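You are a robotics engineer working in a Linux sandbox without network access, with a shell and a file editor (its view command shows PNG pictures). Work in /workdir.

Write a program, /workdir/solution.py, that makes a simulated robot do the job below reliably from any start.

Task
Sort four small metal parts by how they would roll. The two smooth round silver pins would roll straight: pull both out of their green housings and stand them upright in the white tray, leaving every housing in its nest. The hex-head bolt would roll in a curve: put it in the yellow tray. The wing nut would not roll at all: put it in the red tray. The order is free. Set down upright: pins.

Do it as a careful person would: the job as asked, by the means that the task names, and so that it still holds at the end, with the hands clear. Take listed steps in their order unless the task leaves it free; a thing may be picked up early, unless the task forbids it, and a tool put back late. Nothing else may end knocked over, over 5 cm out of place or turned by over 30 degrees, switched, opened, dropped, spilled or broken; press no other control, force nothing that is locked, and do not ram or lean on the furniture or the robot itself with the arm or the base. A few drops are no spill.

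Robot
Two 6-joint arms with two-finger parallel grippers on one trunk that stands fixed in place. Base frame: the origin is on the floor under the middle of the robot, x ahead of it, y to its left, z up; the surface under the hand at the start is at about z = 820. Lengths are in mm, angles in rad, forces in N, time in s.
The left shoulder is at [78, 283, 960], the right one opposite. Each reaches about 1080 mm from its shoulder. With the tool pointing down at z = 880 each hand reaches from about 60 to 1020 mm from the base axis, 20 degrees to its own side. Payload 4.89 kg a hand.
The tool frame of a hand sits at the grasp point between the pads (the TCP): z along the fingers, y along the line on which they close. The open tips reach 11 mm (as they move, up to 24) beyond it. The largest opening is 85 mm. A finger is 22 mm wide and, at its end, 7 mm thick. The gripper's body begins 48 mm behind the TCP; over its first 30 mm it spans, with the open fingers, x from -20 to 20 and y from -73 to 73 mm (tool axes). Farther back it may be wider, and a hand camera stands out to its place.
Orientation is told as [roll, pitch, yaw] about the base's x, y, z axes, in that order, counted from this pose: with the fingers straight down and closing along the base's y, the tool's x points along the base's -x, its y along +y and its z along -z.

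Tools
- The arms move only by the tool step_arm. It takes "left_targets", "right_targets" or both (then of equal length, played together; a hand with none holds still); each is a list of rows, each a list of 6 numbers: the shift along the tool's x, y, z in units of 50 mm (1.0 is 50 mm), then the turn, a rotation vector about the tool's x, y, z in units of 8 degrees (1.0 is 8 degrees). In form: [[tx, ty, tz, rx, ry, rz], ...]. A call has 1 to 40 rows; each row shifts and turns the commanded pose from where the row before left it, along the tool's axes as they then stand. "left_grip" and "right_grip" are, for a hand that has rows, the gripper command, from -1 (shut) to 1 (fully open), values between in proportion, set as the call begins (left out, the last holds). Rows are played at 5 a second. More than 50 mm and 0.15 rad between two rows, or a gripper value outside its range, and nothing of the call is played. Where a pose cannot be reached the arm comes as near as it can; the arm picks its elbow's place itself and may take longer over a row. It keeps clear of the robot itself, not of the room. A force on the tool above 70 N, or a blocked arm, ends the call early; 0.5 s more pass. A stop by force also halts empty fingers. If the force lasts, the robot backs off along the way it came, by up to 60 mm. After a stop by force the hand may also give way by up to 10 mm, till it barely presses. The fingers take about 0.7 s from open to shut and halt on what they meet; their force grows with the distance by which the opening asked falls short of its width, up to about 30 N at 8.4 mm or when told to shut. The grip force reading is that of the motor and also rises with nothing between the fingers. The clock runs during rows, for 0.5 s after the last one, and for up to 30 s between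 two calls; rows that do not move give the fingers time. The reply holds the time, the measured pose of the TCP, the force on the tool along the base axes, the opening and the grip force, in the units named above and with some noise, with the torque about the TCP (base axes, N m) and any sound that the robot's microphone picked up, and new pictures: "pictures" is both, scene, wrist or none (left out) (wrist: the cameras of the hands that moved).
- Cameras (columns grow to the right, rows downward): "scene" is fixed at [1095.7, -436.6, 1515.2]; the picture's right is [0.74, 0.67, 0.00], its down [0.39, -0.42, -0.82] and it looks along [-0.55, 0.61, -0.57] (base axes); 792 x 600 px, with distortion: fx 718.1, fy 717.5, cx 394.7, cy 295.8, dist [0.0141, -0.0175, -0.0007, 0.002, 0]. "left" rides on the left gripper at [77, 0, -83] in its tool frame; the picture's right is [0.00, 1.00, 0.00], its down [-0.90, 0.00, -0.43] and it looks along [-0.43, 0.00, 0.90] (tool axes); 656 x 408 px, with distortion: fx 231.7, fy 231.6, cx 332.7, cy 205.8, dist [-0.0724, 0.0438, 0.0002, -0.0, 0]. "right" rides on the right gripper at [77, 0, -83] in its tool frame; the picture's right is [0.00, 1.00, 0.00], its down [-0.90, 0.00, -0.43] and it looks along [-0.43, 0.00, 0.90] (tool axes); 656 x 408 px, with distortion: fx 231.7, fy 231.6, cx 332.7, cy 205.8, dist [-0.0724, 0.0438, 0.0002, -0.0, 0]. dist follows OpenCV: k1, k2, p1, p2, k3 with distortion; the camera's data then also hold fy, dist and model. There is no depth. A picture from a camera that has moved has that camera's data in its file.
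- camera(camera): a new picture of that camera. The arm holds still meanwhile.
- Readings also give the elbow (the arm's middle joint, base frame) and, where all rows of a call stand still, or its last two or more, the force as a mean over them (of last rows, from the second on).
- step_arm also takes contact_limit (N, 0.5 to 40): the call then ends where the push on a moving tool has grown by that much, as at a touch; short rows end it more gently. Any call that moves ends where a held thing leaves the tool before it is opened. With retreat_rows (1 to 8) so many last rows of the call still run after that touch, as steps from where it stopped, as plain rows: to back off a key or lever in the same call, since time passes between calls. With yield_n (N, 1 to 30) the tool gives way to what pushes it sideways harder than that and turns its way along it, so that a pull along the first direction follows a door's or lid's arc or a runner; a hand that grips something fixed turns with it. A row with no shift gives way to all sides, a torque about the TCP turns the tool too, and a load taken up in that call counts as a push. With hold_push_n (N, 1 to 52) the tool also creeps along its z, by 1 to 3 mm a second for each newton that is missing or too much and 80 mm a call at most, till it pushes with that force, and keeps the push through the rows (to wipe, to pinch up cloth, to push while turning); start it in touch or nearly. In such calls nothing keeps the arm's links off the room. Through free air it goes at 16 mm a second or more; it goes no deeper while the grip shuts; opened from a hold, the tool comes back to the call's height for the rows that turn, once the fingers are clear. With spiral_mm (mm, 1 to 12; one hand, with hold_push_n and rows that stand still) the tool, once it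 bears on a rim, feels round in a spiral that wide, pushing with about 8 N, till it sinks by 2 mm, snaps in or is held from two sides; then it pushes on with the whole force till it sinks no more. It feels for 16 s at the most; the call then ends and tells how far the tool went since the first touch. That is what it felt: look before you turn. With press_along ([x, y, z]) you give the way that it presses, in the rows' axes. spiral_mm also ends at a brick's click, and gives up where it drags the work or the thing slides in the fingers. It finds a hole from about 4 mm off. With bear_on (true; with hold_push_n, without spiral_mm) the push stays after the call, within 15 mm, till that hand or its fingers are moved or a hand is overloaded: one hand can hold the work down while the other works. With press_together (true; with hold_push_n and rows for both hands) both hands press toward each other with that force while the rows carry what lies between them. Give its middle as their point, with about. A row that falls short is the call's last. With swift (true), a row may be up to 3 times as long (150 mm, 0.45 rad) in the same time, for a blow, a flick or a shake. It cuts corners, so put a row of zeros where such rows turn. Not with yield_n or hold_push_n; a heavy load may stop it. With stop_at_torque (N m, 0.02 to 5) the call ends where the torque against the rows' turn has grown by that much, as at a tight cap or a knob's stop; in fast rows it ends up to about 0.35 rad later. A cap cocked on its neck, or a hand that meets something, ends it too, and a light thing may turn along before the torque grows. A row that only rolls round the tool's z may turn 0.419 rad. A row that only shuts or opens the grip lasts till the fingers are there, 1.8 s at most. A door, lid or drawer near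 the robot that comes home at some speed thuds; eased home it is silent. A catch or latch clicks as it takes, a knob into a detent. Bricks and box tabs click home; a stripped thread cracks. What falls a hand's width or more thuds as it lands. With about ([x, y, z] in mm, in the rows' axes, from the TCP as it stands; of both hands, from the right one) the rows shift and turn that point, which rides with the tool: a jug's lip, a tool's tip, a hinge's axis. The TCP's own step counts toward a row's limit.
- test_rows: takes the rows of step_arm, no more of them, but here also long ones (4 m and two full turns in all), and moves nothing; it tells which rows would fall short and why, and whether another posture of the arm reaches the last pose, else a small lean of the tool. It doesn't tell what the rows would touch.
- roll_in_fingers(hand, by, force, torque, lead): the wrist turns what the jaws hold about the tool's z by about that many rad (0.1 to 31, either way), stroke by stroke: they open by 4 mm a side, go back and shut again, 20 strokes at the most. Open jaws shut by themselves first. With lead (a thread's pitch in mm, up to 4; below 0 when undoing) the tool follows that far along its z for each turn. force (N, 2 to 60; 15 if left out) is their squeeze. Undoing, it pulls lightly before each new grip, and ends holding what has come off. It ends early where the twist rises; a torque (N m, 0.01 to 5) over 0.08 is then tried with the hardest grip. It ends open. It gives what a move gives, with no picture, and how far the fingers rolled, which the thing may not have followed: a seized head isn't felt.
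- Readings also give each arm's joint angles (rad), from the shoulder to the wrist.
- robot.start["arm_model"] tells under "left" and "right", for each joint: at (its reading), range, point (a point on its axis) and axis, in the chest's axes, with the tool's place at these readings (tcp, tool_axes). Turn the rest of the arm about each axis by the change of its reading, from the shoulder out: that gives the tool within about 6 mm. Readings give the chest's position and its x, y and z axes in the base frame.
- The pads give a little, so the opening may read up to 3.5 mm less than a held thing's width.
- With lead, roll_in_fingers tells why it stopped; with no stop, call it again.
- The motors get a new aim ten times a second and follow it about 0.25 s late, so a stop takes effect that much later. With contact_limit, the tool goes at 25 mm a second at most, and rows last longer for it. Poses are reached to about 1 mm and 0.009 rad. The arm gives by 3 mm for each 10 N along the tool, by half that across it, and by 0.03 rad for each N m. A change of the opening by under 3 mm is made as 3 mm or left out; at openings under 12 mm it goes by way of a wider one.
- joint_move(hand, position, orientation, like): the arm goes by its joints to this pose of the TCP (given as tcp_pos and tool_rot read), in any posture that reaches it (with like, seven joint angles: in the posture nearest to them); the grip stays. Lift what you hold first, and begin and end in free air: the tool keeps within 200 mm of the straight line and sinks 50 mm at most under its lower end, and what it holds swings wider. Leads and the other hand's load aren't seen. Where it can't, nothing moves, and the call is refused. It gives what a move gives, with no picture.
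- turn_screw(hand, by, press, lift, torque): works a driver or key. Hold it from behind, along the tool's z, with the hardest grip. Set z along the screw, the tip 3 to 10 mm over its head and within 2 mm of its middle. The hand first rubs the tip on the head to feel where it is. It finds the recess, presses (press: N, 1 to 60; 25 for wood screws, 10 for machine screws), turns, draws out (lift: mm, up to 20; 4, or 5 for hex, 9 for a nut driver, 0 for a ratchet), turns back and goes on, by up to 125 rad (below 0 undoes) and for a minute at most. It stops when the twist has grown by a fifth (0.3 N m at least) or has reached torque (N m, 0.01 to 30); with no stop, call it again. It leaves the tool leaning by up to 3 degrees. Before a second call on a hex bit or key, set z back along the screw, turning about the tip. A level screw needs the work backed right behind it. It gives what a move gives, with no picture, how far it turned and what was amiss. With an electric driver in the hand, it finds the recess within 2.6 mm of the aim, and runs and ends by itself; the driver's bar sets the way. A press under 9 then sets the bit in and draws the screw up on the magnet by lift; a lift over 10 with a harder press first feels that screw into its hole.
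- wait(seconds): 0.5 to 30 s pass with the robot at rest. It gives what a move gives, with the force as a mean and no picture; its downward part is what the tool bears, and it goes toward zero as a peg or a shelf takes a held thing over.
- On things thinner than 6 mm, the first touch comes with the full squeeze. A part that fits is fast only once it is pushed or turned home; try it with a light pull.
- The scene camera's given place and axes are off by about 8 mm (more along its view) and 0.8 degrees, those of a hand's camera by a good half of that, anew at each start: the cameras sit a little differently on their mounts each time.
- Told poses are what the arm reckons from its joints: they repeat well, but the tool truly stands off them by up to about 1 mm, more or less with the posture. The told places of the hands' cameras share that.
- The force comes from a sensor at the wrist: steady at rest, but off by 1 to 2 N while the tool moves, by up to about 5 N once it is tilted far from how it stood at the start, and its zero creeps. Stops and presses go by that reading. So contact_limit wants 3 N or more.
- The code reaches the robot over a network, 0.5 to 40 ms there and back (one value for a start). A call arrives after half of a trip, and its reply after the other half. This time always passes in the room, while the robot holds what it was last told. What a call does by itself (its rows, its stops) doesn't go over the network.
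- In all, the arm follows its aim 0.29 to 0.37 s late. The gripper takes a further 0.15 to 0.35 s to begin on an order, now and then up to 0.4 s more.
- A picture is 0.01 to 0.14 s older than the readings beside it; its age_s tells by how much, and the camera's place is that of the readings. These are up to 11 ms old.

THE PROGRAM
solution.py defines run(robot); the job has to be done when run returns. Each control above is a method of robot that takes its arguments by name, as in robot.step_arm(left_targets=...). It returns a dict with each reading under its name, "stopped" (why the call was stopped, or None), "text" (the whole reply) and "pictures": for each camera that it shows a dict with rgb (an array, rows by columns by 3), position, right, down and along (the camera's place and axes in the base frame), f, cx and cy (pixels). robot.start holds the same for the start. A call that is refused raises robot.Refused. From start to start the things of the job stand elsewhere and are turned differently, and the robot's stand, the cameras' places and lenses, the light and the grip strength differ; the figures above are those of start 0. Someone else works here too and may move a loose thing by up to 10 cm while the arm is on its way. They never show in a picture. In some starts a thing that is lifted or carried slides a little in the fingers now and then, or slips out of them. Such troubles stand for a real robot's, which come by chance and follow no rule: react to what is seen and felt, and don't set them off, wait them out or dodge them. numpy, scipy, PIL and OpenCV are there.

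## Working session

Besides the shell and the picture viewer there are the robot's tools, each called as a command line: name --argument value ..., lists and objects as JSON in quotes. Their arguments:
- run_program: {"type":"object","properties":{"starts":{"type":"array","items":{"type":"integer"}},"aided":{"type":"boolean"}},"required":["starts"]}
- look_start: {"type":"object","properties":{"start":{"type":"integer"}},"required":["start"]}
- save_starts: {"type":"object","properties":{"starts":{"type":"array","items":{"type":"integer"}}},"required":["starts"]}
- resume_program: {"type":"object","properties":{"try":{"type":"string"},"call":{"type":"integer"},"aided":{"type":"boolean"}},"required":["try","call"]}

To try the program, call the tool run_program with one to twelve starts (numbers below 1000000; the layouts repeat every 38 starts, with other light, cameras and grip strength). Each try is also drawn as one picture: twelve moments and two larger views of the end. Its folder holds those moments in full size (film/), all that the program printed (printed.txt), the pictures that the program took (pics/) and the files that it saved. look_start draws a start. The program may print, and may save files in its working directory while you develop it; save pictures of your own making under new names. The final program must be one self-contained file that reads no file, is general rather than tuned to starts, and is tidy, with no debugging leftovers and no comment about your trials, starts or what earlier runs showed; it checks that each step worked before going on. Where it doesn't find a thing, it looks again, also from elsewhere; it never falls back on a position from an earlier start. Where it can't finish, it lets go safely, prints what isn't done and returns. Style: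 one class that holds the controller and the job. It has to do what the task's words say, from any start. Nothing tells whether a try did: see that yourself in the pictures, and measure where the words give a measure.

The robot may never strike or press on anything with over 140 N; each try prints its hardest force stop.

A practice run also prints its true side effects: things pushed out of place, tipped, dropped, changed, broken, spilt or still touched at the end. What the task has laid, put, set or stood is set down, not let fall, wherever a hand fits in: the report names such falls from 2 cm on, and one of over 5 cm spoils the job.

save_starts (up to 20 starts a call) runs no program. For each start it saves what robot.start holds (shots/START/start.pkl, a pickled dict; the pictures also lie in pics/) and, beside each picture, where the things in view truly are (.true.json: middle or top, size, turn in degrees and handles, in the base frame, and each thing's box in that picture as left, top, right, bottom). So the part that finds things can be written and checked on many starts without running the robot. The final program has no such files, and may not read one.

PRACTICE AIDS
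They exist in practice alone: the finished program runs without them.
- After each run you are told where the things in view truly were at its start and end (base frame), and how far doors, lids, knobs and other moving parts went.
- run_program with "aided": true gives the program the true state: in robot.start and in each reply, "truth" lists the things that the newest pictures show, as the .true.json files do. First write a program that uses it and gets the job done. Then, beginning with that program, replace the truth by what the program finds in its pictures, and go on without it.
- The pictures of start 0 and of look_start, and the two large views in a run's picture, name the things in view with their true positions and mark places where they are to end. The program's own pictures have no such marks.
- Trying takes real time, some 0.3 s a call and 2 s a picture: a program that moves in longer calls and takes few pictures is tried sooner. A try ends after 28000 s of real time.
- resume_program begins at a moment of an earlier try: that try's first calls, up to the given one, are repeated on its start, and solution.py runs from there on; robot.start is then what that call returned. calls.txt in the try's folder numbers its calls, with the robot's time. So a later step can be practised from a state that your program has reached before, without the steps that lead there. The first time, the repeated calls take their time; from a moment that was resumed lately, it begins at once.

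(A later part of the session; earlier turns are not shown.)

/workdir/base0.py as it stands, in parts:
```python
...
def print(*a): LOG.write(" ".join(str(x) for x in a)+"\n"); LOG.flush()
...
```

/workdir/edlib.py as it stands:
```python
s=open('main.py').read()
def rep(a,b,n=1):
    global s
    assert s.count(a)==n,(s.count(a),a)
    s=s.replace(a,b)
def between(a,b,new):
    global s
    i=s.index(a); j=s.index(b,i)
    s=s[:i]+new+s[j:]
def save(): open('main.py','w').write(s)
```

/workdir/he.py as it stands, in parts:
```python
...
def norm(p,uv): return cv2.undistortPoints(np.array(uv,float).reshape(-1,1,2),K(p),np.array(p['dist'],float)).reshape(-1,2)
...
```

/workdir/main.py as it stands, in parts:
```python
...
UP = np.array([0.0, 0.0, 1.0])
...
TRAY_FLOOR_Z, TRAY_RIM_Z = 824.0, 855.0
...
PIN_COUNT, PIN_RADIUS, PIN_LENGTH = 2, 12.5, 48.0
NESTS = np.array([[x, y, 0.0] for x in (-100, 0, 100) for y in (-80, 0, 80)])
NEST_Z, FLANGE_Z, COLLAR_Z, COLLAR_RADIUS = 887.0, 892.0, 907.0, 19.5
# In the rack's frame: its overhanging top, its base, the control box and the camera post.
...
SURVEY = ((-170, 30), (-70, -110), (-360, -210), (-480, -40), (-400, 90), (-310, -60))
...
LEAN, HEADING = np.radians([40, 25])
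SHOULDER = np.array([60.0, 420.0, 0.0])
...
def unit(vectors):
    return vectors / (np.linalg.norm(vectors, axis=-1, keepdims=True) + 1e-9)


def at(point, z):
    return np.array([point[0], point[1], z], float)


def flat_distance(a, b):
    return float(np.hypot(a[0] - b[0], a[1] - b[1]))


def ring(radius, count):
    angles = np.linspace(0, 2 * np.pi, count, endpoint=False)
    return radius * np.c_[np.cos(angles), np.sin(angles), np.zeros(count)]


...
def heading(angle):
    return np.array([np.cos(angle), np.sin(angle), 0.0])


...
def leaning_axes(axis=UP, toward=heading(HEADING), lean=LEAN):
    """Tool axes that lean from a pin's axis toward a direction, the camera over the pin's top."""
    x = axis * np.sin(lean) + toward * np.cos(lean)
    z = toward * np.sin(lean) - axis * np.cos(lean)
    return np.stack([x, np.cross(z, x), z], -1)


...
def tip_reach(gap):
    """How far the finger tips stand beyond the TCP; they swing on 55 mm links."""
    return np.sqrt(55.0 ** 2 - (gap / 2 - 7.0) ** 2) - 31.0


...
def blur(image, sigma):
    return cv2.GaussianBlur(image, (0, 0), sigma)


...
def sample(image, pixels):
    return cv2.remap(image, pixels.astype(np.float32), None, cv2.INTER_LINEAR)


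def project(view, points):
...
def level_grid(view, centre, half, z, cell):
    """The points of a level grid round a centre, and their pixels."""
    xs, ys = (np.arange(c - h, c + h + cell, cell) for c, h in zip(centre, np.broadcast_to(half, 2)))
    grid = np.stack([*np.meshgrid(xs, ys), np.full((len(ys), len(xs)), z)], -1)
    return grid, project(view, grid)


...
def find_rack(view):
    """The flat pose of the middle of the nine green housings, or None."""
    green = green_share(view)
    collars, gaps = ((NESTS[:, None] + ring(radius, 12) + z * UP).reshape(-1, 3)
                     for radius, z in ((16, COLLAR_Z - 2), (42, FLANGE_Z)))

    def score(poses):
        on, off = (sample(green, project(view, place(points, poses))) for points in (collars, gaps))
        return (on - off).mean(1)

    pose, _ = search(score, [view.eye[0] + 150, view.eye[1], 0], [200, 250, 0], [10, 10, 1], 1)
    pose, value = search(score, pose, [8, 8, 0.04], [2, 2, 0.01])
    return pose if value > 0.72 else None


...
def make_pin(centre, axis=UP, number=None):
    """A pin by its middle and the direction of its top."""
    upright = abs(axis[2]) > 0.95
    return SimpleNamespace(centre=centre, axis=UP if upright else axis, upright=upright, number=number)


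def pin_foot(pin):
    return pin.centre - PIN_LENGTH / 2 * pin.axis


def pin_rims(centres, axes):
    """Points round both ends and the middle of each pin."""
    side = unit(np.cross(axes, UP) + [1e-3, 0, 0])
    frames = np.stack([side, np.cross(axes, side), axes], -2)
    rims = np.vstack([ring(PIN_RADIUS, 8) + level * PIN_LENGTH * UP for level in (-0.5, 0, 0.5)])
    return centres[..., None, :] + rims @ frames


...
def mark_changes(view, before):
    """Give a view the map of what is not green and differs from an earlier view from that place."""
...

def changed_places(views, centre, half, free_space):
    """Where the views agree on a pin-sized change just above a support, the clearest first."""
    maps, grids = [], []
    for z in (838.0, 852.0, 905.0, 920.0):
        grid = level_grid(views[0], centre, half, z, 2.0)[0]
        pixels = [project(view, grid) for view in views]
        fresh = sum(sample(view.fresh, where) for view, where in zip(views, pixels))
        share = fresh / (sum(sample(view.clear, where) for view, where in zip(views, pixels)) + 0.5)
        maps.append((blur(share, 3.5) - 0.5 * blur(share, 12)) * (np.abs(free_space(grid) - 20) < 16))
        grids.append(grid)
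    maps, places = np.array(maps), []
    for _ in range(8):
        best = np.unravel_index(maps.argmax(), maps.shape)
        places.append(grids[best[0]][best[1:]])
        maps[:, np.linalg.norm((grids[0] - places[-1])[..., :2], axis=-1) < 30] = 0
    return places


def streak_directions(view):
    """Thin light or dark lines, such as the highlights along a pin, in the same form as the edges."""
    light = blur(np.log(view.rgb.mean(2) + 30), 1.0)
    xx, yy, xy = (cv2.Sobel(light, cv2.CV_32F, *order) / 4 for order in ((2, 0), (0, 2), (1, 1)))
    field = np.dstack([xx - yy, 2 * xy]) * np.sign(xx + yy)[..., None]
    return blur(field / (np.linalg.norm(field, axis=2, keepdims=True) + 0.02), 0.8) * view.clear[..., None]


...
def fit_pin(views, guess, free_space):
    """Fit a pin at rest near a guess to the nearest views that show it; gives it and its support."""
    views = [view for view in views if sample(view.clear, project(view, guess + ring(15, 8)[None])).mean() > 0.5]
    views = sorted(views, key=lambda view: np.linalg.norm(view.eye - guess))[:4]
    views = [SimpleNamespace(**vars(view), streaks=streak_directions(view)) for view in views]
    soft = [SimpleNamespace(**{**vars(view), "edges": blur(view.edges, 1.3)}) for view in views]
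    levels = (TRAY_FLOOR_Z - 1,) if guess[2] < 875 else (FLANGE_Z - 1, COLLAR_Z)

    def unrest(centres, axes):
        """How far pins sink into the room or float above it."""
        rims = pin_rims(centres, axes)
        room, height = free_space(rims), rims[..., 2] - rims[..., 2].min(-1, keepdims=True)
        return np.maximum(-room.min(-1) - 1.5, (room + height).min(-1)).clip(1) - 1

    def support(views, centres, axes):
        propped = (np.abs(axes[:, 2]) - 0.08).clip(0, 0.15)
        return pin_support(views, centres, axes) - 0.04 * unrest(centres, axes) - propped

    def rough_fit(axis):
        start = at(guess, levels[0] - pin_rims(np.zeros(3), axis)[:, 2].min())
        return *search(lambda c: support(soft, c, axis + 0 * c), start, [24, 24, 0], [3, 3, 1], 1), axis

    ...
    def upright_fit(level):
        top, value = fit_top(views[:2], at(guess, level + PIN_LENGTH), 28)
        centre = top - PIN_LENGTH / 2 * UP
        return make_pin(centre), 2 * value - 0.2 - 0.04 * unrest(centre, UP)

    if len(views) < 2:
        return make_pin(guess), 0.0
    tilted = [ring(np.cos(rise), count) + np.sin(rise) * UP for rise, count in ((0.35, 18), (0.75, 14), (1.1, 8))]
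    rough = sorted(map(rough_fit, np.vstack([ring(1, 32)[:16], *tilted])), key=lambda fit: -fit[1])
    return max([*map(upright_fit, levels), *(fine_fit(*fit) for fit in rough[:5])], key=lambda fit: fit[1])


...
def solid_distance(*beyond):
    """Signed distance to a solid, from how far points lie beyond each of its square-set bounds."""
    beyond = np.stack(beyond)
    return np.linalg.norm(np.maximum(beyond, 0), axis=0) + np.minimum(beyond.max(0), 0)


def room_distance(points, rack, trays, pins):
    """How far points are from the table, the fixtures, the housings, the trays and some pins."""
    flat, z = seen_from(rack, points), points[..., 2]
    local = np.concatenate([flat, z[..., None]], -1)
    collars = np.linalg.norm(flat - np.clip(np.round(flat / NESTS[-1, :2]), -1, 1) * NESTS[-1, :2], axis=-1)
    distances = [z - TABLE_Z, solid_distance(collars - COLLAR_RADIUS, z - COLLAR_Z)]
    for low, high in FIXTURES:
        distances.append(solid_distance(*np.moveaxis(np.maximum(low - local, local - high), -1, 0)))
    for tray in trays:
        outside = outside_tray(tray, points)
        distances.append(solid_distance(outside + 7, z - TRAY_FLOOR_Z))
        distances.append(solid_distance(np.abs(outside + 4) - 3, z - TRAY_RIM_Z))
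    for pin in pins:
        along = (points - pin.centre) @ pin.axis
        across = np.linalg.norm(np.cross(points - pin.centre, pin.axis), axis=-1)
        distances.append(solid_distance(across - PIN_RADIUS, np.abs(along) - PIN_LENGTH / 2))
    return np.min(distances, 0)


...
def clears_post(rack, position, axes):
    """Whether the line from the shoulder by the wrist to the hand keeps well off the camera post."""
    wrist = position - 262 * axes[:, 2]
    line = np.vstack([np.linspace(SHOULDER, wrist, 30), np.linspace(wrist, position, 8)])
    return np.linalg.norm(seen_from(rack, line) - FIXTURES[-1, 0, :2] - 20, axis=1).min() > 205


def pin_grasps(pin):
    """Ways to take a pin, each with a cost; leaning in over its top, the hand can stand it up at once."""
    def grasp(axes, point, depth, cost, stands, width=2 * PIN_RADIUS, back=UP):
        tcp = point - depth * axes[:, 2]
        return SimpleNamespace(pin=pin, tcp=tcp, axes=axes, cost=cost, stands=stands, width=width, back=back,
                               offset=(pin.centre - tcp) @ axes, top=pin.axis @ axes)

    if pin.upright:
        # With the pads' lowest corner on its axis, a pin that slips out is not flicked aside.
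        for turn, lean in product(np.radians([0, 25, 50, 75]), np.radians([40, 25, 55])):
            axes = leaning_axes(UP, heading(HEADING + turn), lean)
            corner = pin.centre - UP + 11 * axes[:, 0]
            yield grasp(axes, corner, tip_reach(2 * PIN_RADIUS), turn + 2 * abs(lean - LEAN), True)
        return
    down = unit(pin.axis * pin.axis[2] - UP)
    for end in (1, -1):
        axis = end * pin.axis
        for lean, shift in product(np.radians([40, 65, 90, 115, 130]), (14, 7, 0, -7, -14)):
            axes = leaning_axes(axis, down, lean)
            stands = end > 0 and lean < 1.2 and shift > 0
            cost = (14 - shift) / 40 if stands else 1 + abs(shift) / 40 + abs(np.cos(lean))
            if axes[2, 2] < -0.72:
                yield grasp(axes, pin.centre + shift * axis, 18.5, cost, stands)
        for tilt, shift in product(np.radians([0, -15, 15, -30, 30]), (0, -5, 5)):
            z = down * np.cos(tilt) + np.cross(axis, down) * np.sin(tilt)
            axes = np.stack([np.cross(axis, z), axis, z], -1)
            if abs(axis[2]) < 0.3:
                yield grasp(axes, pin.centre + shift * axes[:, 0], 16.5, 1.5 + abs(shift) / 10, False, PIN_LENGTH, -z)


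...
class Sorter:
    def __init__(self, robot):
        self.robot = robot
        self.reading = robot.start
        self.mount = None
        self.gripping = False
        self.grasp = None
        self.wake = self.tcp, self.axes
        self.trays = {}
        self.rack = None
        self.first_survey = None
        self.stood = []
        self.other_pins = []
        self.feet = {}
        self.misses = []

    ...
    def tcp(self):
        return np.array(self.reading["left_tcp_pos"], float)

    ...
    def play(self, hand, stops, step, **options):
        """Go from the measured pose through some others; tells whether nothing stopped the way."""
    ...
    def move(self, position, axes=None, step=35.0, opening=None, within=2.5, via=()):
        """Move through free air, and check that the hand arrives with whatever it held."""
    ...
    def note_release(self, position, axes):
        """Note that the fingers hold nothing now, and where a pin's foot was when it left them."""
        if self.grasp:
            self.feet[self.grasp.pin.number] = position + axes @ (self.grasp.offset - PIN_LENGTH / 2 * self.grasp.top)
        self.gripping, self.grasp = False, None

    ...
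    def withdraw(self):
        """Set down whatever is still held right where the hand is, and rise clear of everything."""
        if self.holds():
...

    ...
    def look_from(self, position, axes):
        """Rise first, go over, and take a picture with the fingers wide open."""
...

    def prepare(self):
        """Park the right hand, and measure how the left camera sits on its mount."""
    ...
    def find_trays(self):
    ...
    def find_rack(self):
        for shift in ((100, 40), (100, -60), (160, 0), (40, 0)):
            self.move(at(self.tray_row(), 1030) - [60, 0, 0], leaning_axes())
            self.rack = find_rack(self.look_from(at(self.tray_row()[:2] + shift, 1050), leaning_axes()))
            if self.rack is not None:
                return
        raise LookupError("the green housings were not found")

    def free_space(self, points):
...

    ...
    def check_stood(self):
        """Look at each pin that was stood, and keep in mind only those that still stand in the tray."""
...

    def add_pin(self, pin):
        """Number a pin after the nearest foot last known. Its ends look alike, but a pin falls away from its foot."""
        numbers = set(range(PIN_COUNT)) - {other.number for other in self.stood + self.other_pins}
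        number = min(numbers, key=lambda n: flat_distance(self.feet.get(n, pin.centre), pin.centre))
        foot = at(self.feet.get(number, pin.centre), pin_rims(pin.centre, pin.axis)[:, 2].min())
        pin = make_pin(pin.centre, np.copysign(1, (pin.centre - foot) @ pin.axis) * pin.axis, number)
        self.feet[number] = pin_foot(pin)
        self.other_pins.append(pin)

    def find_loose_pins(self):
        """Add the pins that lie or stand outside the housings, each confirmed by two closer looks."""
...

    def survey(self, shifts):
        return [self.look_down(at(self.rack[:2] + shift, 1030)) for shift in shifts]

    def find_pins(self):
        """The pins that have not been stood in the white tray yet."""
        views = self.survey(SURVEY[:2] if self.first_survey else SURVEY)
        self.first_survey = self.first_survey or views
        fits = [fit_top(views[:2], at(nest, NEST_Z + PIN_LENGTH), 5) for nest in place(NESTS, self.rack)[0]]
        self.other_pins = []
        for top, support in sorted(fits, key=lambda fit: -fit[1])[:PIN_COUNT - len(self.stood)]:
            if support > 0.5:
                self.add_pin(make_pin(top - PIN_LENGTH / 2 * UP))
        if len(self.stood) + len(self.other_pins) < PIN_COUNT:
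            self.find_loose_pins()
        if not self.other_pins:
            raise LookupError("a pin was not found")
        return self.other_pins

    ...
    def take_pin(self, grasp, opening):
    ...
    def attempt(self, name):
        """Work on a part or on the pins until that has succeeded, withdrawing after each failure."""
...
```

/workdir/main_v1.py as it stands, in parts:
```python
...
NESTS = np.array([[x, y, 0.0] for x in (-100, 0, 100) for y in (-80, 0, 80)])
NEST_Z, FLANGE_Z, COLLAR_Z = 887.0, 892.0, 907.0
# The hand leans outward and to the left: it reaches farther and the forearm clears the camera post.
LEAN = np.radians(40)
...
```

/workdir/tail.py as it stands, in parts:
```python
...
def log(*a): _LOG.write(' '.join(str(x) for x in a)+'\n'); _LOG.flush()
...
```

run_program --starts '[41,42,46,56]' --aided true

```text
start 41: the program ran to its end; ended at 227 s after 176 calls; force stops 0; side effects: short pin tipped; picture: runs/016_start41/film.png
truly, at the start (base frame, mm): short aluminium pin middle [871.0, 179.0, 911.0], turned -90.0 degrees; pass tray top [590.0, 55.0, 822.0], turned -90.0 degrees; short aluminium pin middle [972.0, 179.0, 911.0], turned -90.0 degrees; bolt middle [411.0, 221.0, 829.0], turned 112.0 degrees; hold tray middle [590.0, 195.0, 837.0], turned -90.0 degrees; wing nut middle [348.0, -23.0, 830.0], turned 110.0 degrees; reject tray middle [590.0, -85.0, 837.0], turned -90.0 degrees; recipe dial middle [555.0, 367.0, 880.0], turned to -45.0 degrees (shut -45.0, open 45.0); beacon switch middle [555.0, 422.0, 880.0], turned to 90.0 degrees (shut 0.0, open 90.0); inspect button middle [555.0, 312.0, 880.0], slid to -0.0 (shut 0.0, open 4.0); camera switch middle [555.0, 475.0, 880.0],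 turned to 90.0 degrees (shut 0.0, open 90.0); bearing housing middle [772.0, 179.0, 897.0], turned -91.0 degrees; bearing housing middle [906.0, 424.0, 891.0], turned -85.0 degrees; pin block middle [585.0, -225.0, 832.0], turned 0.0 degrees; bearing housing middle [772.0, 99.0, 897.0], turned -90.0 degrees; laptop power plug middle [540.0, -347.0, 865.0], turned 90.0 degrees
truly, at the end (base frame, mm): short aluminium pin middle [982.0, 174.0, 924.0], turned -94.0 degrees; pass tray top [590.0, 55.0, 822.0], turned -90.0 degrees; short aluminium pin middle [628.0, 52.0, 848.0], turned -90.0 degrees; bolt middle [411.0, 221.0, 829.0], turned 112.0 degrees; hold tray middle [590.0, 195.0, 837.0], turned -90.0 degrees; wing nut middle [348.0, -23.0, 830.0], turned 110.0 degrees; reject tray middle [590.0, -85.0, 837.0], turned -90.0 degrees; bearing housing middle [972.0, 179.0, 897.0], turned -90.0 degrees; bearing housing middle [972.0, 99.0, 897.0], turned -90.0 degrees; bearing housing middle [869.0, 181.0, 897.0], turned -90.0 degrees; bearing housing middle [871.0, 99.0, 897.0], turned -90.0 degrees; bearing housing middle [972.0, 19.0, 897.0], turned -90.0 degrees; bearing housing middle [871.0, 19.0, 897.0], turned -90.0 degrees; bearing housing middle [772.0, 179.0, 897.0], turned -91.0 degrees; bearing housing middle [772.0, 99.0, 897.0], turned -90.0 degrees; bearing housing middle [772.0, 19.0, 897.0], turned -90.0 degrees
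truly, parts that move: recipe dial turns from -45 (shut) to 45 (open) degrees: -45 at the start, -45 to -45 on the way, -45 at the end; beacon switch turns from 0 (shut) to 90 (open) degrees: 90 at the start, 90 to 90 on the way, 90 at the end; inspect button slides from 0 (shut) to 4 (open) mm: -0 at the start, -0 to -0 on the way, -0 at the end; camera switch turns from 0 (shut) to 90 (open) degrees: 90 at the start, 90 to 90 on the way, 90 at the end

start 42: the program ran to its end; ended at 514 s after 217 calls; force stops 0; side effects: none; picture: runs/016_start42/film.png
truly, at the start (base frame, mm): short aluminium pin middle [871.0, 129.0, 911.0], turned -90.0 degrees; pass tray top [590.0, 5.0, 822.0], turned -90.0 degrees; short aluminium pin middle [972.0, 129.0, 911.0], turned -90.0 degrees; bolt middle [422.0, 217.0, 829.0], turned 77.0 degrees; hold tray middle [590.0, 145.0, 837.0], turned -90.0 degrees; wing nut middle [406.0, -18.0, 830.0], turned 120.0 degrees; reject tray middle [590.0, -135.0, 837.0], turned -90.0 degrees; recipe dial middle [555.0, 317.0, 880.0], turned to -45.0 degrees (shut -45.0, open 45.0); inspect button middle [555.0, 262.0, 880.0], slid to -0.0 (shut 0.0, open 4.0); beacon switch middle [555.0, 372.0, 880.0], turned to 90.0 degrees (shut 0.0, open 90.0); pin block middle [585.0, -275.0, 832.0], turned 0.0 degrees; laptop power plug middle [540.0, -397.0, 865.0], turned 90.0 degrees; camera switch middle [555.0, 425.0, 880.0], turned to 90.0 degrees (shut 0.0, open 90.0); bearing housing middle [772.0, -218.0, 898.0], turned -90.0 degrees; bearing housing middle [772.0, -136.0, 898.0], turned -91.0 degrees; bearing housing middle [772.0, -298.0, 898.0], turned -90.0 degrees
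truly, at the end (base frame, mm): short aluminium pin middle [865.0, 127.0, 925.0], turned -91.0 degrees; pass tray top [590.0, 5.0, 822.0], turned -90.0 degrees; short aluminium pin middle [972.0, 129.0, 911.0], turned -90.0 degrees; bolt middle [422.0, 217.0, 829.0], turned 77.0 degrees; hold tray middle [590.0, 145.0, 837.0], turned -90.0 degrees; wing nut middle [406.0, -18.0, 830.0], turned 120.0 degrees; reject tray middle [590.0, -135.0, 837.0], turned -90.0 degrees; pass tray middle [590.0, 5.0, 837.0], turned -90.0 degrees; bearing housing middle [772.0, -31.0, 897.0], turned -90.0 degrees; bearing housing middle [772.0, 48.0, 897.0], turned -90.0 degrees; bearing housing middle [772.0, 129.0, 897.0], turned -91.0 degrees; bearing housing middle [772.0, -136.0, 898.0], turned -91.0 degrees; inspect button middle [555.0, 262.0, 880.0], slid to -0.0 (shut 0.0, open 4.0); bearing housing middle [871.0, -32.0, 897.0], turned -90.0 degrees; bearing housing middle [871.0, 49.0, 897.0], turned -90.0 degrees; bearing housing middle [772.0, -218.0, 898.0], turned -90.0 degrees
truly, parts that move: recipe dial turns from -45 (shut) to 45 (open) degrees: -45 at the start, -45 to -45 on the way, -45 at the end; inspect button slides from 0 (shut) to 4 (open) mm: -0 at the start, -0 to -0 on the way, -0 at the end; beacon switch turns from 0 (shut) to 90 (open) degrees: 90 at the start, 90 to 90 on the way, 90 at the end; camera switch turns from 0 (shut) to 90 (open) degrees: 90 at the start, 90 to 90 on the way, 90 at the end
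pins: the hand does not reach its place
pins: the hand does not reach its place
pins: the hand does not reach its place
pins: the hand does not reach its place
pins: the hand does not reach its place
pins: the hand does not reach its place

start 46: the program ran to its end; ended at 1049 s after 508 calls; force stops 0; side effects: short pin tipped; picture: runs/016_start46/film.png
truly, at the start (base frame, mm): short aluminium pin middle [871.0, 129.0, 911.0], turned -90.0 degrees; pass tray top [590.0, 5.0, 822.0], turned -90.0 degrees; short aluminium pin middle [972.0, 129.0, 911.0], turned -90.0 degrees; bolt middle [405.0, 173.0, 829.0], turned 9.0 degrees; hold tray middle [590.0, 145.0, 837.0], turned -90.0 degrees; wing nut middle [404.0, -52.0, 830.0], turned 130.0 degrees; reject tray middle [617.0, -136.0, 837.0], turned -89.0 degrees; recipe dial middle [555.0, 317.0, 880.0], turned to -45.0 degrees (shut -45.0, open 45.0); inspect button middle [555.0, 262.0, 880.0], slid to -0.0 (shut 0.0, open 4.0); beacon switch middle [555.0, 372.0, 880.0], turned to 90.0 degrees (shut 0.0, open 90.0); camera switch middle [555.0, 425.0, 880.0], turned to 90.0 degrees (shut 0.0, open 90.0); pin block middle [585.0, -275.0, 832.0], turned 0.0 degrees; pass tray middle [590.0, 5.0, 837.0], turned -90.0 degrees; laptop power plug middle [540.0, -397.0, 865.0], turned 90.0 degrees; bearing housing middle [772.0, -136.0, 898.0], turned -91.0 degrees; bearing housing middle [772.0, -218.0, 898.0], turned -90.0 degrees
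truly, at the end (base frame, mm): short aluminium pin middle [547.0, 4.0, 848.0], turned -110.0 degrees; pass tray top [590.0, 5.0, 822.0], turned -90.0 degrees; short aluminium pin middle [858.0, 135.0, 924.0], turned -98.0 degrees; bolt middle [405.0, 173.0, 829.0], turned 9.0 degrees; hold tray middle [590.0, 145.0, 837.0], turned -90.0 degrees; wing nut middle [404.0, -52.0, 830.0], turned 130.0 degrees; reject tray middle [617.0, -136.0, 837.0], turned -89.0 degrees; pass tray middle [590.0, 5.0, 837.0], turned -90.0 degrees; bearing housing middle [772.0, -31.0, 897.0], turned -90.0 degrees; bearing housing middle [772.0, 49.0, 897.0], turned -90.0 degrees; bearing housing middle [772.0, 129.0, 897.0], turned -91.0 degrees; bearing housing middle [772.0, -136.0, 898.0], turned -91.0 degrees; inspect button middle [555.0, 262.0, 880.0], slid to -0.0 (shut 0.0, open 4.0); bearing housing middle [871.0, -31.0, 897.0], turned -90.0 degrees; bearing housing middle [871.0, 49.0, 897.0], turned -90.0 degrees; bearing housing middle [772.0, -218.0, 898.0], turned -90.0 degrees
truly, parts that move: recipe dial turns from -45 (shut) to 45 (open) degrees: -45 at the start, -45 to -45 on the way, -45 at the end; inspect button slides from 0 (shut) to 4 (open) mm: -0 at the start, -0 to -0 on the way, -0 at the end; beacon switch turns from 0 (shut) to 90 (open) degrees: 90 at the start, 90 to 90 on the way, 90 at the end; camera switch turns from 0 (shut) to 90 (open) degrees: 90 at the start, 90 to 90 on the way, 90 at the end
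pins: the hand does not reach its place
pins: the hand does not reach its place
pins: the hand does not reach its place
pins: the hand does not reach its place
a pin was not found

start 56: the program ran to its end; ended at 1093 s after 506 calls; force stops 0; side effects: short pin tipped; picture: runs/016_start56/film.png
truly, at the start (base frame, mm): short aluminium pin middle [921.0, 179.0, 911.0], turned -90.0 degrees; pass tray top [640.0, 55.0, 822.0], turned -90.0 degrees; short aluminium pin middle [1022.0, 179.0, 911.0], turned -90.0 degrees; bolt middle [495.0, 174.0, 829.0], turned 110.0 degrees; hold tray middle [640.0, 195.0, 837.0], turned -90.0 degrees; wing nut middle [444.0, -69.0, 830.0], turned 4.0 degrees; reject tray middle [640.0, -85.0, 837.0], turned -90.0 degrees; beacon switch middle [605.0, 422.0, 880.0], turned to 90.0 degrees (shut 0.0, open 90.0); recipe dial middle [605.0, 367.0, 880.0], turned to -45.0 degrees (shut -45.0, open 45.0); camera switch middle [605.0, 475.0, 880.0], turned to 90.0 degrees (shut 0.0, open 90.0); inspect button middle [605.0, 312.0, 880.0], slid to -0.0 (shut 0.0, open 4.0); laptop power plug middle [590.0, -347.0, 865.0], turned 90.0 degrees; pin block middle [635.0, -225.0, 832.0], turned 0.0 degrees; bearing housing middle [822.0, 179.0, 897.0], turned -91.0 degrees; pass tray middle [640.0, 55.0, 837.0], turned -90.0 degrees
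truly, at the end (base frame, mm): short aluminium pin middle [1011.0, 171.0, 919.0], turned -65.0 degrees; pass tray top [640.0, 55.0, 822.0], turned -90.0 degrees; short aluminium pin middle [596.0, 53.0, 848.0], turned -97.0 degrees; bolt middle [495.0, 174.0, 829.0], turned 110.0 degrees; hold tray middle [640.0, 195.0, 837.0], turned -90.0 degrees; wing nut middle [444.0, -69.0, 830.0], turned 4.0 degrees; reject tray middle [640.0, -85.0, 837.0], turned -90.0 degrees; pass tray middle [640.0, 55.0, 837.0], turned -90.0 degrees; bearing housing middle [822.0, 19.0, 897.0], turned -90.0 degrees; bearing housing middle [822.0, 99.0, 897.0], turned -90.0 degrees; bearing housing middle [822.0, 179.0, 897.0], turned -91.0 degrees; bearing housing middle [822.0, -86.0, 898.0], turned -91.0 degrees; inspect button middle [605.0, 312.0, 880.0], slid to -0.0 (shut 0.0, open 4.0); bearing housing middle [921.0, 19.0, 897.0], turned -90.0 degrees; bearing housing middle [921.0, 99.0, 897.0], turned -90.0 degrees; bearing housing middle [822.0, -168.0, 898.0], turned -90.0 degrees
truly, parts that move: beacon switch turns from 0 (shut) to 90 (open) degrees: 90 at the start, 90 to 90 on the way, 90 at the end; recipe dial turns from -45 (shut) to 45 (open) degrees: -45 at the start, -45 to -45 on the way, -45 at the end; camera switch turns from 0 (shut) to 90 (open) degrees: 90 at the start, 90 to 90 on the way, 90 at the end; inspect button slides from 0 (shut) to 4 (open) mm: -0 at the start, -0 to -0 on the way, -0 at the end
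pins: the fingers are empty
pins: the fingers are empty
pins: the hand does not reach its place
pins: the hand does not reach its place
pins: the hand does not reach its place
pins: the hand does not reach its place
a pin was not found
```

```bash
cd /workdir; for f in runs/016_*/log.txt; do echo == $f; grep "^X" $f | sed 's/\.0\b//g; s/the fingers.*//; s/X slide//; s/X //; s/  */ /g' | tr '\n' ';' | sed 's/slip/\nslip/g'; echo; cat ${f/log.txt/printed.txt} | tail -5; done
```

```text
== runs/016_start41/log.txt
 19.2;
slip 3 lift 32 t 4.3 [ 0. -0. 0.] tilt 0 rim; 2.9; 19.5;
slip 6 lift 44 t 4.7 [ 2. -2. 0.] tilt 0 rim; 20.4;
slip 7 lift 38 t 4.3 [-1. -4. 0.] tilt 0 rim; 20.2;
slip 8 lift 32 t 4 [ 2. -4. 0.] tilt 0 rim;recovered [([546, 53, 848], 0), ([628, 52, 848], 0)];back the hand does not reach its place;
== runs/016_start42/log.txt
 2.7; 20.1;
slip 8 lift 32 t 4.3 [-7. -3. 14.] tilt 22 rim;recovered [([865, 127, 925], 22), ([972, 129, 911], 0)];
pins: the hand does not reach its place
pins: the hand does not reach its place
pins: the hand does not reach its place
pins: the hand does not reach its place
pins: the hand does not reach its place
== runs/016_start46/log.txt
 3.6; 31.4;
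slip 4 lift 32 t 4 [1. 1. 0.] tilt 0 rim; 19.9;
slip 5 lift 44 t 5.3 [1. 1. 0.] tilt 0 rim; 19.9;
slip 10 lift 38 t 4.7 [2. 1. 0.] tilt 0 rim; 19.8;
slip 14 lift 32 t 4.5 [-5. -3. 14.] tilt 22 rim;recovered [([549, 7, 848], 0), ([628, 5, 848], 0)]; 20.2;
slip 16 lift 44 t 5.1 [-9. -2. 14.] tilt 21 rim;recovered [([547, 4, 848], 0), ([858, 135, 924], 42)];
pins: the hand does not reach its place
pins: the hand does not reach its place
pins: the hand does not reach its place
pins: the hand does not reach its place
a pin was not found
== runs/016_start56/log.txt
 19.6;
slip 2 lift 44 t 4.9 [-5. -1. 0.] tilt 0 rim;recovered [([596, 53, 848], 0), ([676, 53, 848], 0)];
slip 3 lift 38 t 1.3 [-0. 1. 0.] tilt 0 ; 22.6;
slip 7 lift 32 t 4.4 [-2. 2. 0.] tilt 0 rim;
slip 9 lift 44 t 1.8 [-11. -5. 13.] tilt 38 ;recovered [([596, 53, 848], 0), ([1011, 171, 919], 79)];
pins: the hand does not reach its place
pins: the hand does not reach its place
pins: the hand does not reach its place
pins: the hand does not reach its place
a pin was not found
```

```bash
cd /workdir && for s in 42 56; do f=runs/016_start$s/log.txt; n=$(grep -n "X slip" $f | tail -1 | cut -d: -f1); tail -n +$n $f | grep -v "^LOOK\|find_tray\|fit_tray" | sed 's/array//g; s/  */ /g' | cut -c1-170 | awk 'NR<=62' | grep -v "^t.*err \[ *-\?[0-2]\.[0-9]\? *-\?[0-2]\.[0-9]\? *-\?[0-2]\." ; echo; done
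```

```text
X slip 8 lift 32.0 t 4.3 [-7. -3. 14.] tilt 22 rim
 fit_top (([772.3, -30.2, 935. ]), 0.18)
 fit_top (([767.7, 46.7, 935. ]), 0.15)
 fit_top (([768.9, 125.2, 935. ]), 0.07)
 fit_top (([873.8, -28.5, 935. ]), 0.11)
 fit_top (([874.5, 46.7, 935. ]), 0.16)
 fit_top (([867.4, 136.2, 935. ]), 0.04)
 fit_top (([967.6, -35. , 935. ]), 0.03)
 fit_top (([968.5, 57.2, 935. ]), 0.05)
 fit_top (([972.6, 131. , 935. ]), 0.94)
 fit_top (([ 998. , -223.5, 939. ]), 0.0)
 fit_top (([ 998. , -223.5, 955. ]), 0.0)
 fit_pin (([1027.5, -194. , 905. ]), '->', ([1015. , -218. , 907.7]), ([-74., 54., 40.]), 0.78)
 fit_top (([1108.7, -197.5, 871. ]), 0.12)
 fit_pin (([1083.5, -220. , 852. ]), '->', ([1100.5, -224.3, 847.6]), ([-48., 40., 78.]), 0.71)
 fit_top (([ 975.2, -199.8, 939. ]), 0.09)
 fit_top (([ 968. , -217.5, 955. ]), 0.0)
 fit_pin (([ 997.5, -188. , 920. ]), '->', ([1026.7, -190. , 905. ]), ([ 96., -26., -8.]), 0.75)
 fit_top (([ 986. , -251.5, 939. ]), 0.0)
 fit_top (([ 986. , -251.5, 955. ]), 0.0)
 fit_pin (([1015.5, -222. , 905. ]), '->', ([1021.5, -222. , 909. ]), ([-74., 52., 42.]), 0.81)
 fit_pin (([1083.5, -190. , 905. ]), '->', ([1083.5, -190. , 905. ]), ([ 0., 0., 100.]), 0.0)
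 fit_top (([860.5, 128.2, 939. ]), 0.31)
 fit_top (([854.5, 121.7, 955. ]), 0.3)
 fit_pin (([879.5, 144. , 920. ]), '->', ([908.7, 159.7, 903.2]), ([100., -2., -5.]), 0.69)
 fit_pin (([1083.5, 166. , 920. ]), '->', ([1083.5, 166. , 920. ]), ([ 0., 0., 100.]), 0.0)
 fit_top (([1093.5, -94.5, 939. ]), 0.21)
 fit_top (([1075.5, -85. , 955. ]), 0.11)
 fit_pin (([1083.5, -98. , 905. ]), '->', ([1071. , -92.3, 917.1]), ([-53., 33., 78.]), 0.69)
t163 move [1001.5 -227. 965. ] [ 0. 40. -155.] err [-159.4 79.4 24.3] F [-1.4, 0.2, 0.1] gap 85.2 0.0 
t164 move [1001.5 -227. 965. ] [ 0. 40. -155.] err [-158.3 79.1 24.7] F [-1.7, 0.2, 0.4] gap 85.2 0.1 
t164 move [1001.5 -227. 965. ] [ 0. 40. -155.] err [-157.3 79.3 23.7] F [-1.9, 0.3, 0.1] gap 85.2 0.1 
 fit_top (([772.8, -29.7, 935. ]), 0.13)
 fit_top (([773.7, 45.5, 935. ]), 0.17)
 fit_top (([768.6, 124.2, 935. ]), 0.05)
 fit_top (([873.8, -27.5, 935. ]), 0.09)
 fit_top (([875. , 46.7, 935. ]), 0.16)
 fit_top (([868.1, 136.5, 935. ]), 0.05)
 fit_top (([980.6, -28.5, 935. ]), 0.02)
 fit_top (([968.5, 57.2, 935. ]), 0.03)
 fit_top (([972.9, 131. , 935. ]), 0.99)
 fit_top (([860.5, 127.7, 939. ]), 0.31)
 fit_top (([854.2, 121. , 955. ]), 0.31)

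X slip 9 lift 44.0 t 1.8 [-11. -5. 13.] tilt 38 the fingers are empty
 fit_top (([821.8, 20. , 935. ]), 0.19)
 fit_top (([819.4, 94.2, 935. ]), 0.15)
 fit_top (([817.5, 183.7, 935. ]), 0.07)
 fit_top (([921.1, 22.7, 935. ]), 0.07)
 fit_top (([922.7, 93.5, 935. ]), 0.25)
 fit_top (([920.3, 179.5, 935. ]), 0.84)
 fit_top (([1029.8, 19.7, 935. ]), 0.12)
 fit_top (([1029.7, 101. , 935. ]), 0.07)
 fit_top (([1016.5, 179.5, 935. ]), 0.08)
 fit_top (([1128.4, 168.5, 871. ]), 0.13)
 fit_pin (([1133.2, 170. , 838. ]), '->', ([1148.2, 177.5, 831.7]), ([100., -2., -1.]), 0.69)
 fit_top (([1088.2, 141.7, 939. ]), 0.19)
 fit_top (([1061.2, 152. , 955. ]), 0.19)
 fit_pin (([1067.2, 170. , 905. ]), '->', ([1079.4, 179.5, 900. ]), ([76., 65., 0.]), 0.74)
 fit_top (([1002.7, 167.5, 939. ]), 0.41)
 fit_top (([1018.2, 161.2, 955. ]), 0.17)
 fit_pin (([1031.2, 180. , 920. ]), '->', ([1060.7, 163.5, 915.8]), ([-38., -33., 86.]), 0.62)
 fit_pin (([1107.2, -202. , 905. ]), '->', ([1107.2, -202. , 905. ]), ([ 0., 0., 100.]), 0.0)
 fit_top (([980.2, 174.7, 939. ]), 0.38)
 fit_top (([946.7, 156.5, 955. ]), 0.32)
 fit_pin (([959.2, 186. , 905. ]), '->', ([971.4, 205.5, 900.7]), ([100., 9., -1.]), 0.77)
 fit_pin (([1079.2, -176. , 920. ]), '->', ([1079.2, -176. , 920. ]), ([ 0., 0., 100.]), 0.0)
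 fit_top (([1138.9, -44.5, 939. ]), 0.17)
 fit_top (([1105.2, -41.3, 955. ]), 0.03)
 fit_pin (([1133.2, -70. , 920. ]), '->', ([1146.9, -68. , 904.5]), ([-96., 28., -5.]), 0.71)
 fit_top (([1144.4, 182.2, 871. ]), 0.13)
 fit_pin (([1127.2, 210. , 852. ]), '->', ([1149.9, 180.5, 830. ]), ([100., 2., 0.]), 0.6)
 fit_top (([968.9, 198.5, 939. ]), 0.22)
 fit_top (([961.2, 177.5, 955. ]), 0.16)
 fit_pin (([971.4, 205.5, 900.7]), '->', ([969.7, 203. , 903. ]), ([100., 2., 7.]), 0.7)
t537 move [1059.4 174.5 965. ] [ 0. 40. -155.] err [-16.7 -3.9 -0.3] F [-0.1, -1.7, 0.1] gap 85.2 0.0 
t538 move [1029.4 109.5 965. ] [ 0. 40. -155.] err [ 7.7 41.4 -0.6] F [0.0, -1.7, 0.2] gap 85.2 0.0 
 fit_top (([1100.2, 190.2, 939. ]), 0.22)
 fit_top (([1092.7, 166.2, 955. ]), 0.24)
 fit_pin (([1079.4, 179.5, 900. ]), '->', ([1062.4, 182. , 904. ]), ([ 0., 100., 6.]), 0.62)
t545 move [1126.9 -73. 965. ] [ 0. 40. -155.] err [-90.4 221.9 -0.6] F [0.4, -1.0, 0.1] gap 85.2 0.0 
t546 move [1126.9 -73. 965. ] [ 0. 40. -155.] err [-90.9 219.4 -0.6] F [0.7, -1.8, 0.1] gap 85.2 0.1 
t547 move [1126.9 -73. 965. ] [ 0. 40. -155.] err [-91.1 217.7 -1.5] F [0.5, -1.6, 0.5] gap 85.2 0.0 
 fit_top (([821.3, 19.2, 935. ]), 0.22)
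 fit_top (([818.7, 93.7, 935. ]), 0.15)
 fit_top (([820., 171., 935.]), 0.07)
 fit_top (([921.8, 21.2, 935. ]), 0.13)
 fit_top (([921.9, 93. , 935. ]), 0.25)
 fit_top (([920. , 179.2, 935. ]), 0.85)
 fit_top (([1029.8, 18.5, 935. ]), 0.09)
 fit_top (([1029.7, 100.2, 935. ]), 0.09)
 fit_top (([1019.3, 174. , 935. ]), 0.08)
```

```bash
cd /workdir && cat > ed3.py <<'E'
from edlib import *
rep('''NEST_Z, FLANGE_Z, COLLAR_Z, COLLAR_RADIUS = 887.0, 892.0, 907.0, 19.5''','''NEST_Z, FLANGE_Z, COLLAR_Z = 887.0, 892.0, 907.0
COLLAR_RADIUS, COLLAR_WALL = 16.25, 6.5''')
rep('''for radius, z in ((16, COLLAR_Z - 2), (42, FLANGE_Z)))''','''for radius, z in ((COLLAR_RADIUS, COLLAR_Z - 2), (42, FLANGE_Z)))''')
rep('''solid_distance(collars - COLLAR_RADIUS, z - COLLAR_Z)''','''solid_distance(np.abs(collars - COLLAR_RADIUS) - COLLAR_WALL / 2, z - COLLAR_Z)''')
between('def changed_places(','def streak_directions','''def changed_places(views, centre, free_space):
    """Where the views agree on a pin-sized change just above a support, clear ones near a centre first."""
    maps, grids = [], []
    for z in (838.0, 852.0, 905.0, 920.0):
        grid = level_grid(views[0], centre, 450, z, 2.0)[0]
        pixels = [project(view, grid) for view in views]
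        fresh = sum(sample(view.fresh, where) for view, where in zip(views, pixels))
        share = fresh / (sum(sample(view.clear, where) for view, where in zip(views, pixels)) + 0.5)
        nearness = 1 / (1 + np.linalg.norm(grid[..., :2] - centre, axis=-1) / 200)
        maps.append((blur(share, 3.5) - 0.5 * blur(share, 12)) * (np.abs(free_space(grid) - 20) < 16) * nearness)
        grids.append(grid)
    maps, places = np.array(maps), []
    for _ in range(7):
        best = np.unravel_index(maps.argmax(), maps.shape)
        places.append(grids[best[0]][best[1:]])
        maps[:, np.linalg.norm((grids[0] - places[-1])[..., :2], axis=-1) < 30] = 0
    return places


''')
rep('''    levels = (TRAY_FLOOR_Z - 1,) if guess[2] < 875 else (FLANGE_Z - 1, COLLAR_Z)
''','''    levels = (TRAY_FLOOR_Z - 1,) if guess[2] < 875 else (FLANGE_Z - 1, COLLAR_Z)
    middle = np.mean(levels)
''')
rep('''    def rough_fit(axis):
        start = at(guess, levels[0] - pin_rims''','''    def rough_fit(axis, level):
        start = at(guess, level - pin_rims''')
rep('''    rough = sorted(map(rough_fit, np.vstack([ring(1, 32)[:16], *tilted])), key=lambda fit: -fit[1])
''','''    rough = [rough_fit(axis, level) for axis in np.vstack([ring(1, 32)[:16], *tilted]) for level in {levels[0], middle}]
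    rough.sort(key=lambda fit: -fit[1])
''')
rep('''    if pin.upright:
        # With the pads' lowest corner on its axis, a pin that slips out is not flicked aside.
        for turn, lean in product(np.radians([0, 25, 50, 75]), np.radians([40, 25, 55])):
            axes = leaning_axes(UP, heading(HEADING + turn), lean)
            corner = pin.centre - UP + 11 * axes[:, 0]
            yield grasp(axes, corner, tip_reach(2 * PIN_RADIUS), turn + 2 * abs(lean - LEAN), True)
        return
''','''    if pin.axis[2] > 0.6:
        # With the pads' lowest corner on its axis, a pin that slips out is not flicked aside.
        for turn, lean in product(np.radians([0, 25, 50, 75]), np.radians([40, 25, 55])):
            toward = unit(np.cross(np.cross(pin.axis, heading(HEADING + turn)), pin.axis))
            axes = leaning_axes(pin.axis, toward, lean)
            tip = pin.centre + (-1 if pin.upright else 2) * pin.axis + 11 * axes[:, 0]
            yield grasp(axes, tip, tip_reach(2 * PIN_RADIUS), turn + 2 * abs(lean - LEAN), True, back=pin.axis)
    if pin.upright:
        return
''')
rep('''np.radians([0, -15, 15, -30, 30]), (0, -5, 5))''','''np.radians([0, -15, 15, -30, 30, -45, 45]), (0, -5, 5))''')
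rep('''            if self.rack is not None:
                return
''','''            if self.rack is not None:
                self.feet = [at(self.rack, NEST_Z)] * PIN_COUNT
                return
''')
rep('''        self.feet = {}
''','''        self.feet = []
''')
between('    def add_pin(self','    def survey(','''    def unseen_pins(self):
        return set(range(PIN_COUNT)) - {pin.number for pin in self.stood + self.other_pins}

    def add_pin(self, pin):
        """Number a pin after the nearest foot last known. Its ends look alike, but a pin falls away from its foot."""
        number = min(self.unseen_pins(), key=lambda number: flat_distance(self.feet[number], pin.centre))
        foot = at(self.feet[number], pin_rims(pin.centre, pin.axis)[:, 2].min())
        pin = make_pin(pin.centre, np.copysign(1, (pin.centre - foot) @ pin.axis) * pin.axis, number)
        self.feet[number] = pin_foot(pin)
        self.other_pins.append(pin)

    def find_loose_pin(self, foot, views):
        """Look closely at where a pin's foot was last, and at what has changed round it, and add that pin."""
        below = at(foot, 840 if self.free_space(at(foot, 870)) > 0 else 915)
        best, best_support = None, 0.8
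        for guess in [below, *changed_places(views, foot[:2], self.free_space)]:
            spots = [at(guess, 972) + shift for shift in ((-20, -5, 0), (-50, -70, 0))]
            if flat_distance(guess, SHOULDER) < 1090 and all(clears_post(self.rack, s, leaning_axes()) for s in spots):
                pin, support = fit_pin([*map(self.look_down, spots), *views], guess, self.free_space)
                if support > best_support and self.free_space(pin.centre) > 5:
                    best, best_support = pin, support
            if best_support > 1.05:
                break
        if best:
            self.add_pin(best)

''')
rep('''        if len(self.stood) + len(self.other_pins) < PIN_COUNT:
            self.find_loose_pins()
''','''        if self.unseen_pins():
            self.find_trays()
            self.check_stood()
            views = self.survey(SURVEY)
            for view, before in zip(views, self.first_survey):
                mark_changes(view, before)
            for number in self.unseen_pins():
                self.find_loose_pin(self.feet[min(self.unseen_pins(), key=lambda n: abs(n - number))], views)
''')
save()
E
python3 ed3.py; awk 'length>120' main.py; cat > job_cock.py <<'E'
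ROUNDS_=5
def JOB(d):
    rng=np.random.default_rng(int(d.tcp[0]*10)); d.prepare(); d.find_trays(); d.find_rack(); A=leaning_axes(); W=d.trays['white']
    P=lambda:sorted([t for t in d.truth if 'alum' in t['name']],key=lambda t:t['centre'][0])
    show=lambda:[(t['centre'],t['tilt']) for t in P()]
    homes=sorted(d.find_pins(),key=lambda p:p.centre[0])
    d.attempt('pins'); d.withdraw()
    for n in range(ROUNDS_):
        if not d.stood: return
        pin=max(d.stood,key=lambda p:p.centre[0]); d.stood=[p for p in d.stood if p is not pin]; home=homes[1-n%2]; had=len(d.stood)
        try:
            g=next(pin_grasps(pin)); d.take_pin(g,49.); off=d.axes@g.offset
            e=rng.uniform(0.8,4)*heading(rng.uniform(0,7))
            d.move(at(d.tcp,1000)); d.move(at(home.centre-off+e,1000)); d.move(at(home.centre+e,931+rng.uniform(8,24))-off)
            d.wake=(d.tcp,d.axes); d.note_release(*d.wake); d.play('left',[(d.tcp+8*UP,A)],10.,left_grip=-0.25)
        except RuntimeError as e: log('X real slip')
        d.withdraw(); d.look_from(at(home.centre,1000)-[30,0,0],A); q=P()[-1]
        log('X DROP',(np.array(q['centre'])-home.centre).round(),'tilt',q['tilt'],'far' if n%2==0 else 'near'); t0=d.reading['time_s']
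        d.attempt('pins'); d.withdraw(); d.look_from(at(W,1030),A); log('X END %.0fs'%(d.reading['time_s']-t0),show())
        if len(d.stood)<=had: return
E
cat > show.py <<'E'
import sys,glob,re
for f in sorted(glob.glob(f'/workdir/runs/{sys.argv[1]}/log.txt')):
    print('==',f.split('/')[-2]); last=None; L=open(f).read().split('\n'); c=lambda x:re.sub(r'\s+',' ',x.replace('array','')).replace('.0,',',').replace('.0]',']').replace('[ ','[').replace('(','').replace(')','').replace('. ',' ').replace('.]',']').replace('.,',',').replace(', ',',')
    for i,l in enumerate(L):
        if l.startswith('LOOK'):
            m=re.findall(r"\(' pin', (.*?\]), (.*?), (.*?)\)",l)
            if m: last=' '.join('%s y%s t%s'%(a.replace('.0','').replace(' ',''),b[:-2],c_) for a,b,c_ in m)
        if l.startswith('    fit_pin'): print('    fit',c(l.split('->')[1][2:]))
        if l.startswith('GRASP') and not ('911. ]' in l or '847.' in l or '848.' in l): print('   ',c(re.sub(r'off \[.*?\]|n \d ','',l)),'| T',last)
        if l.startswith(('X ','DROP','END')): print(' ',c(l))
    print('  printed:',open(f.replace('log.txt','printed.txt')).read().strip().replace('\n',' / ')[-400:])
E
cat main.py tail.py job_cock.py > solution.py; python3 -c "import solution"
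```

```text
(no output)
```

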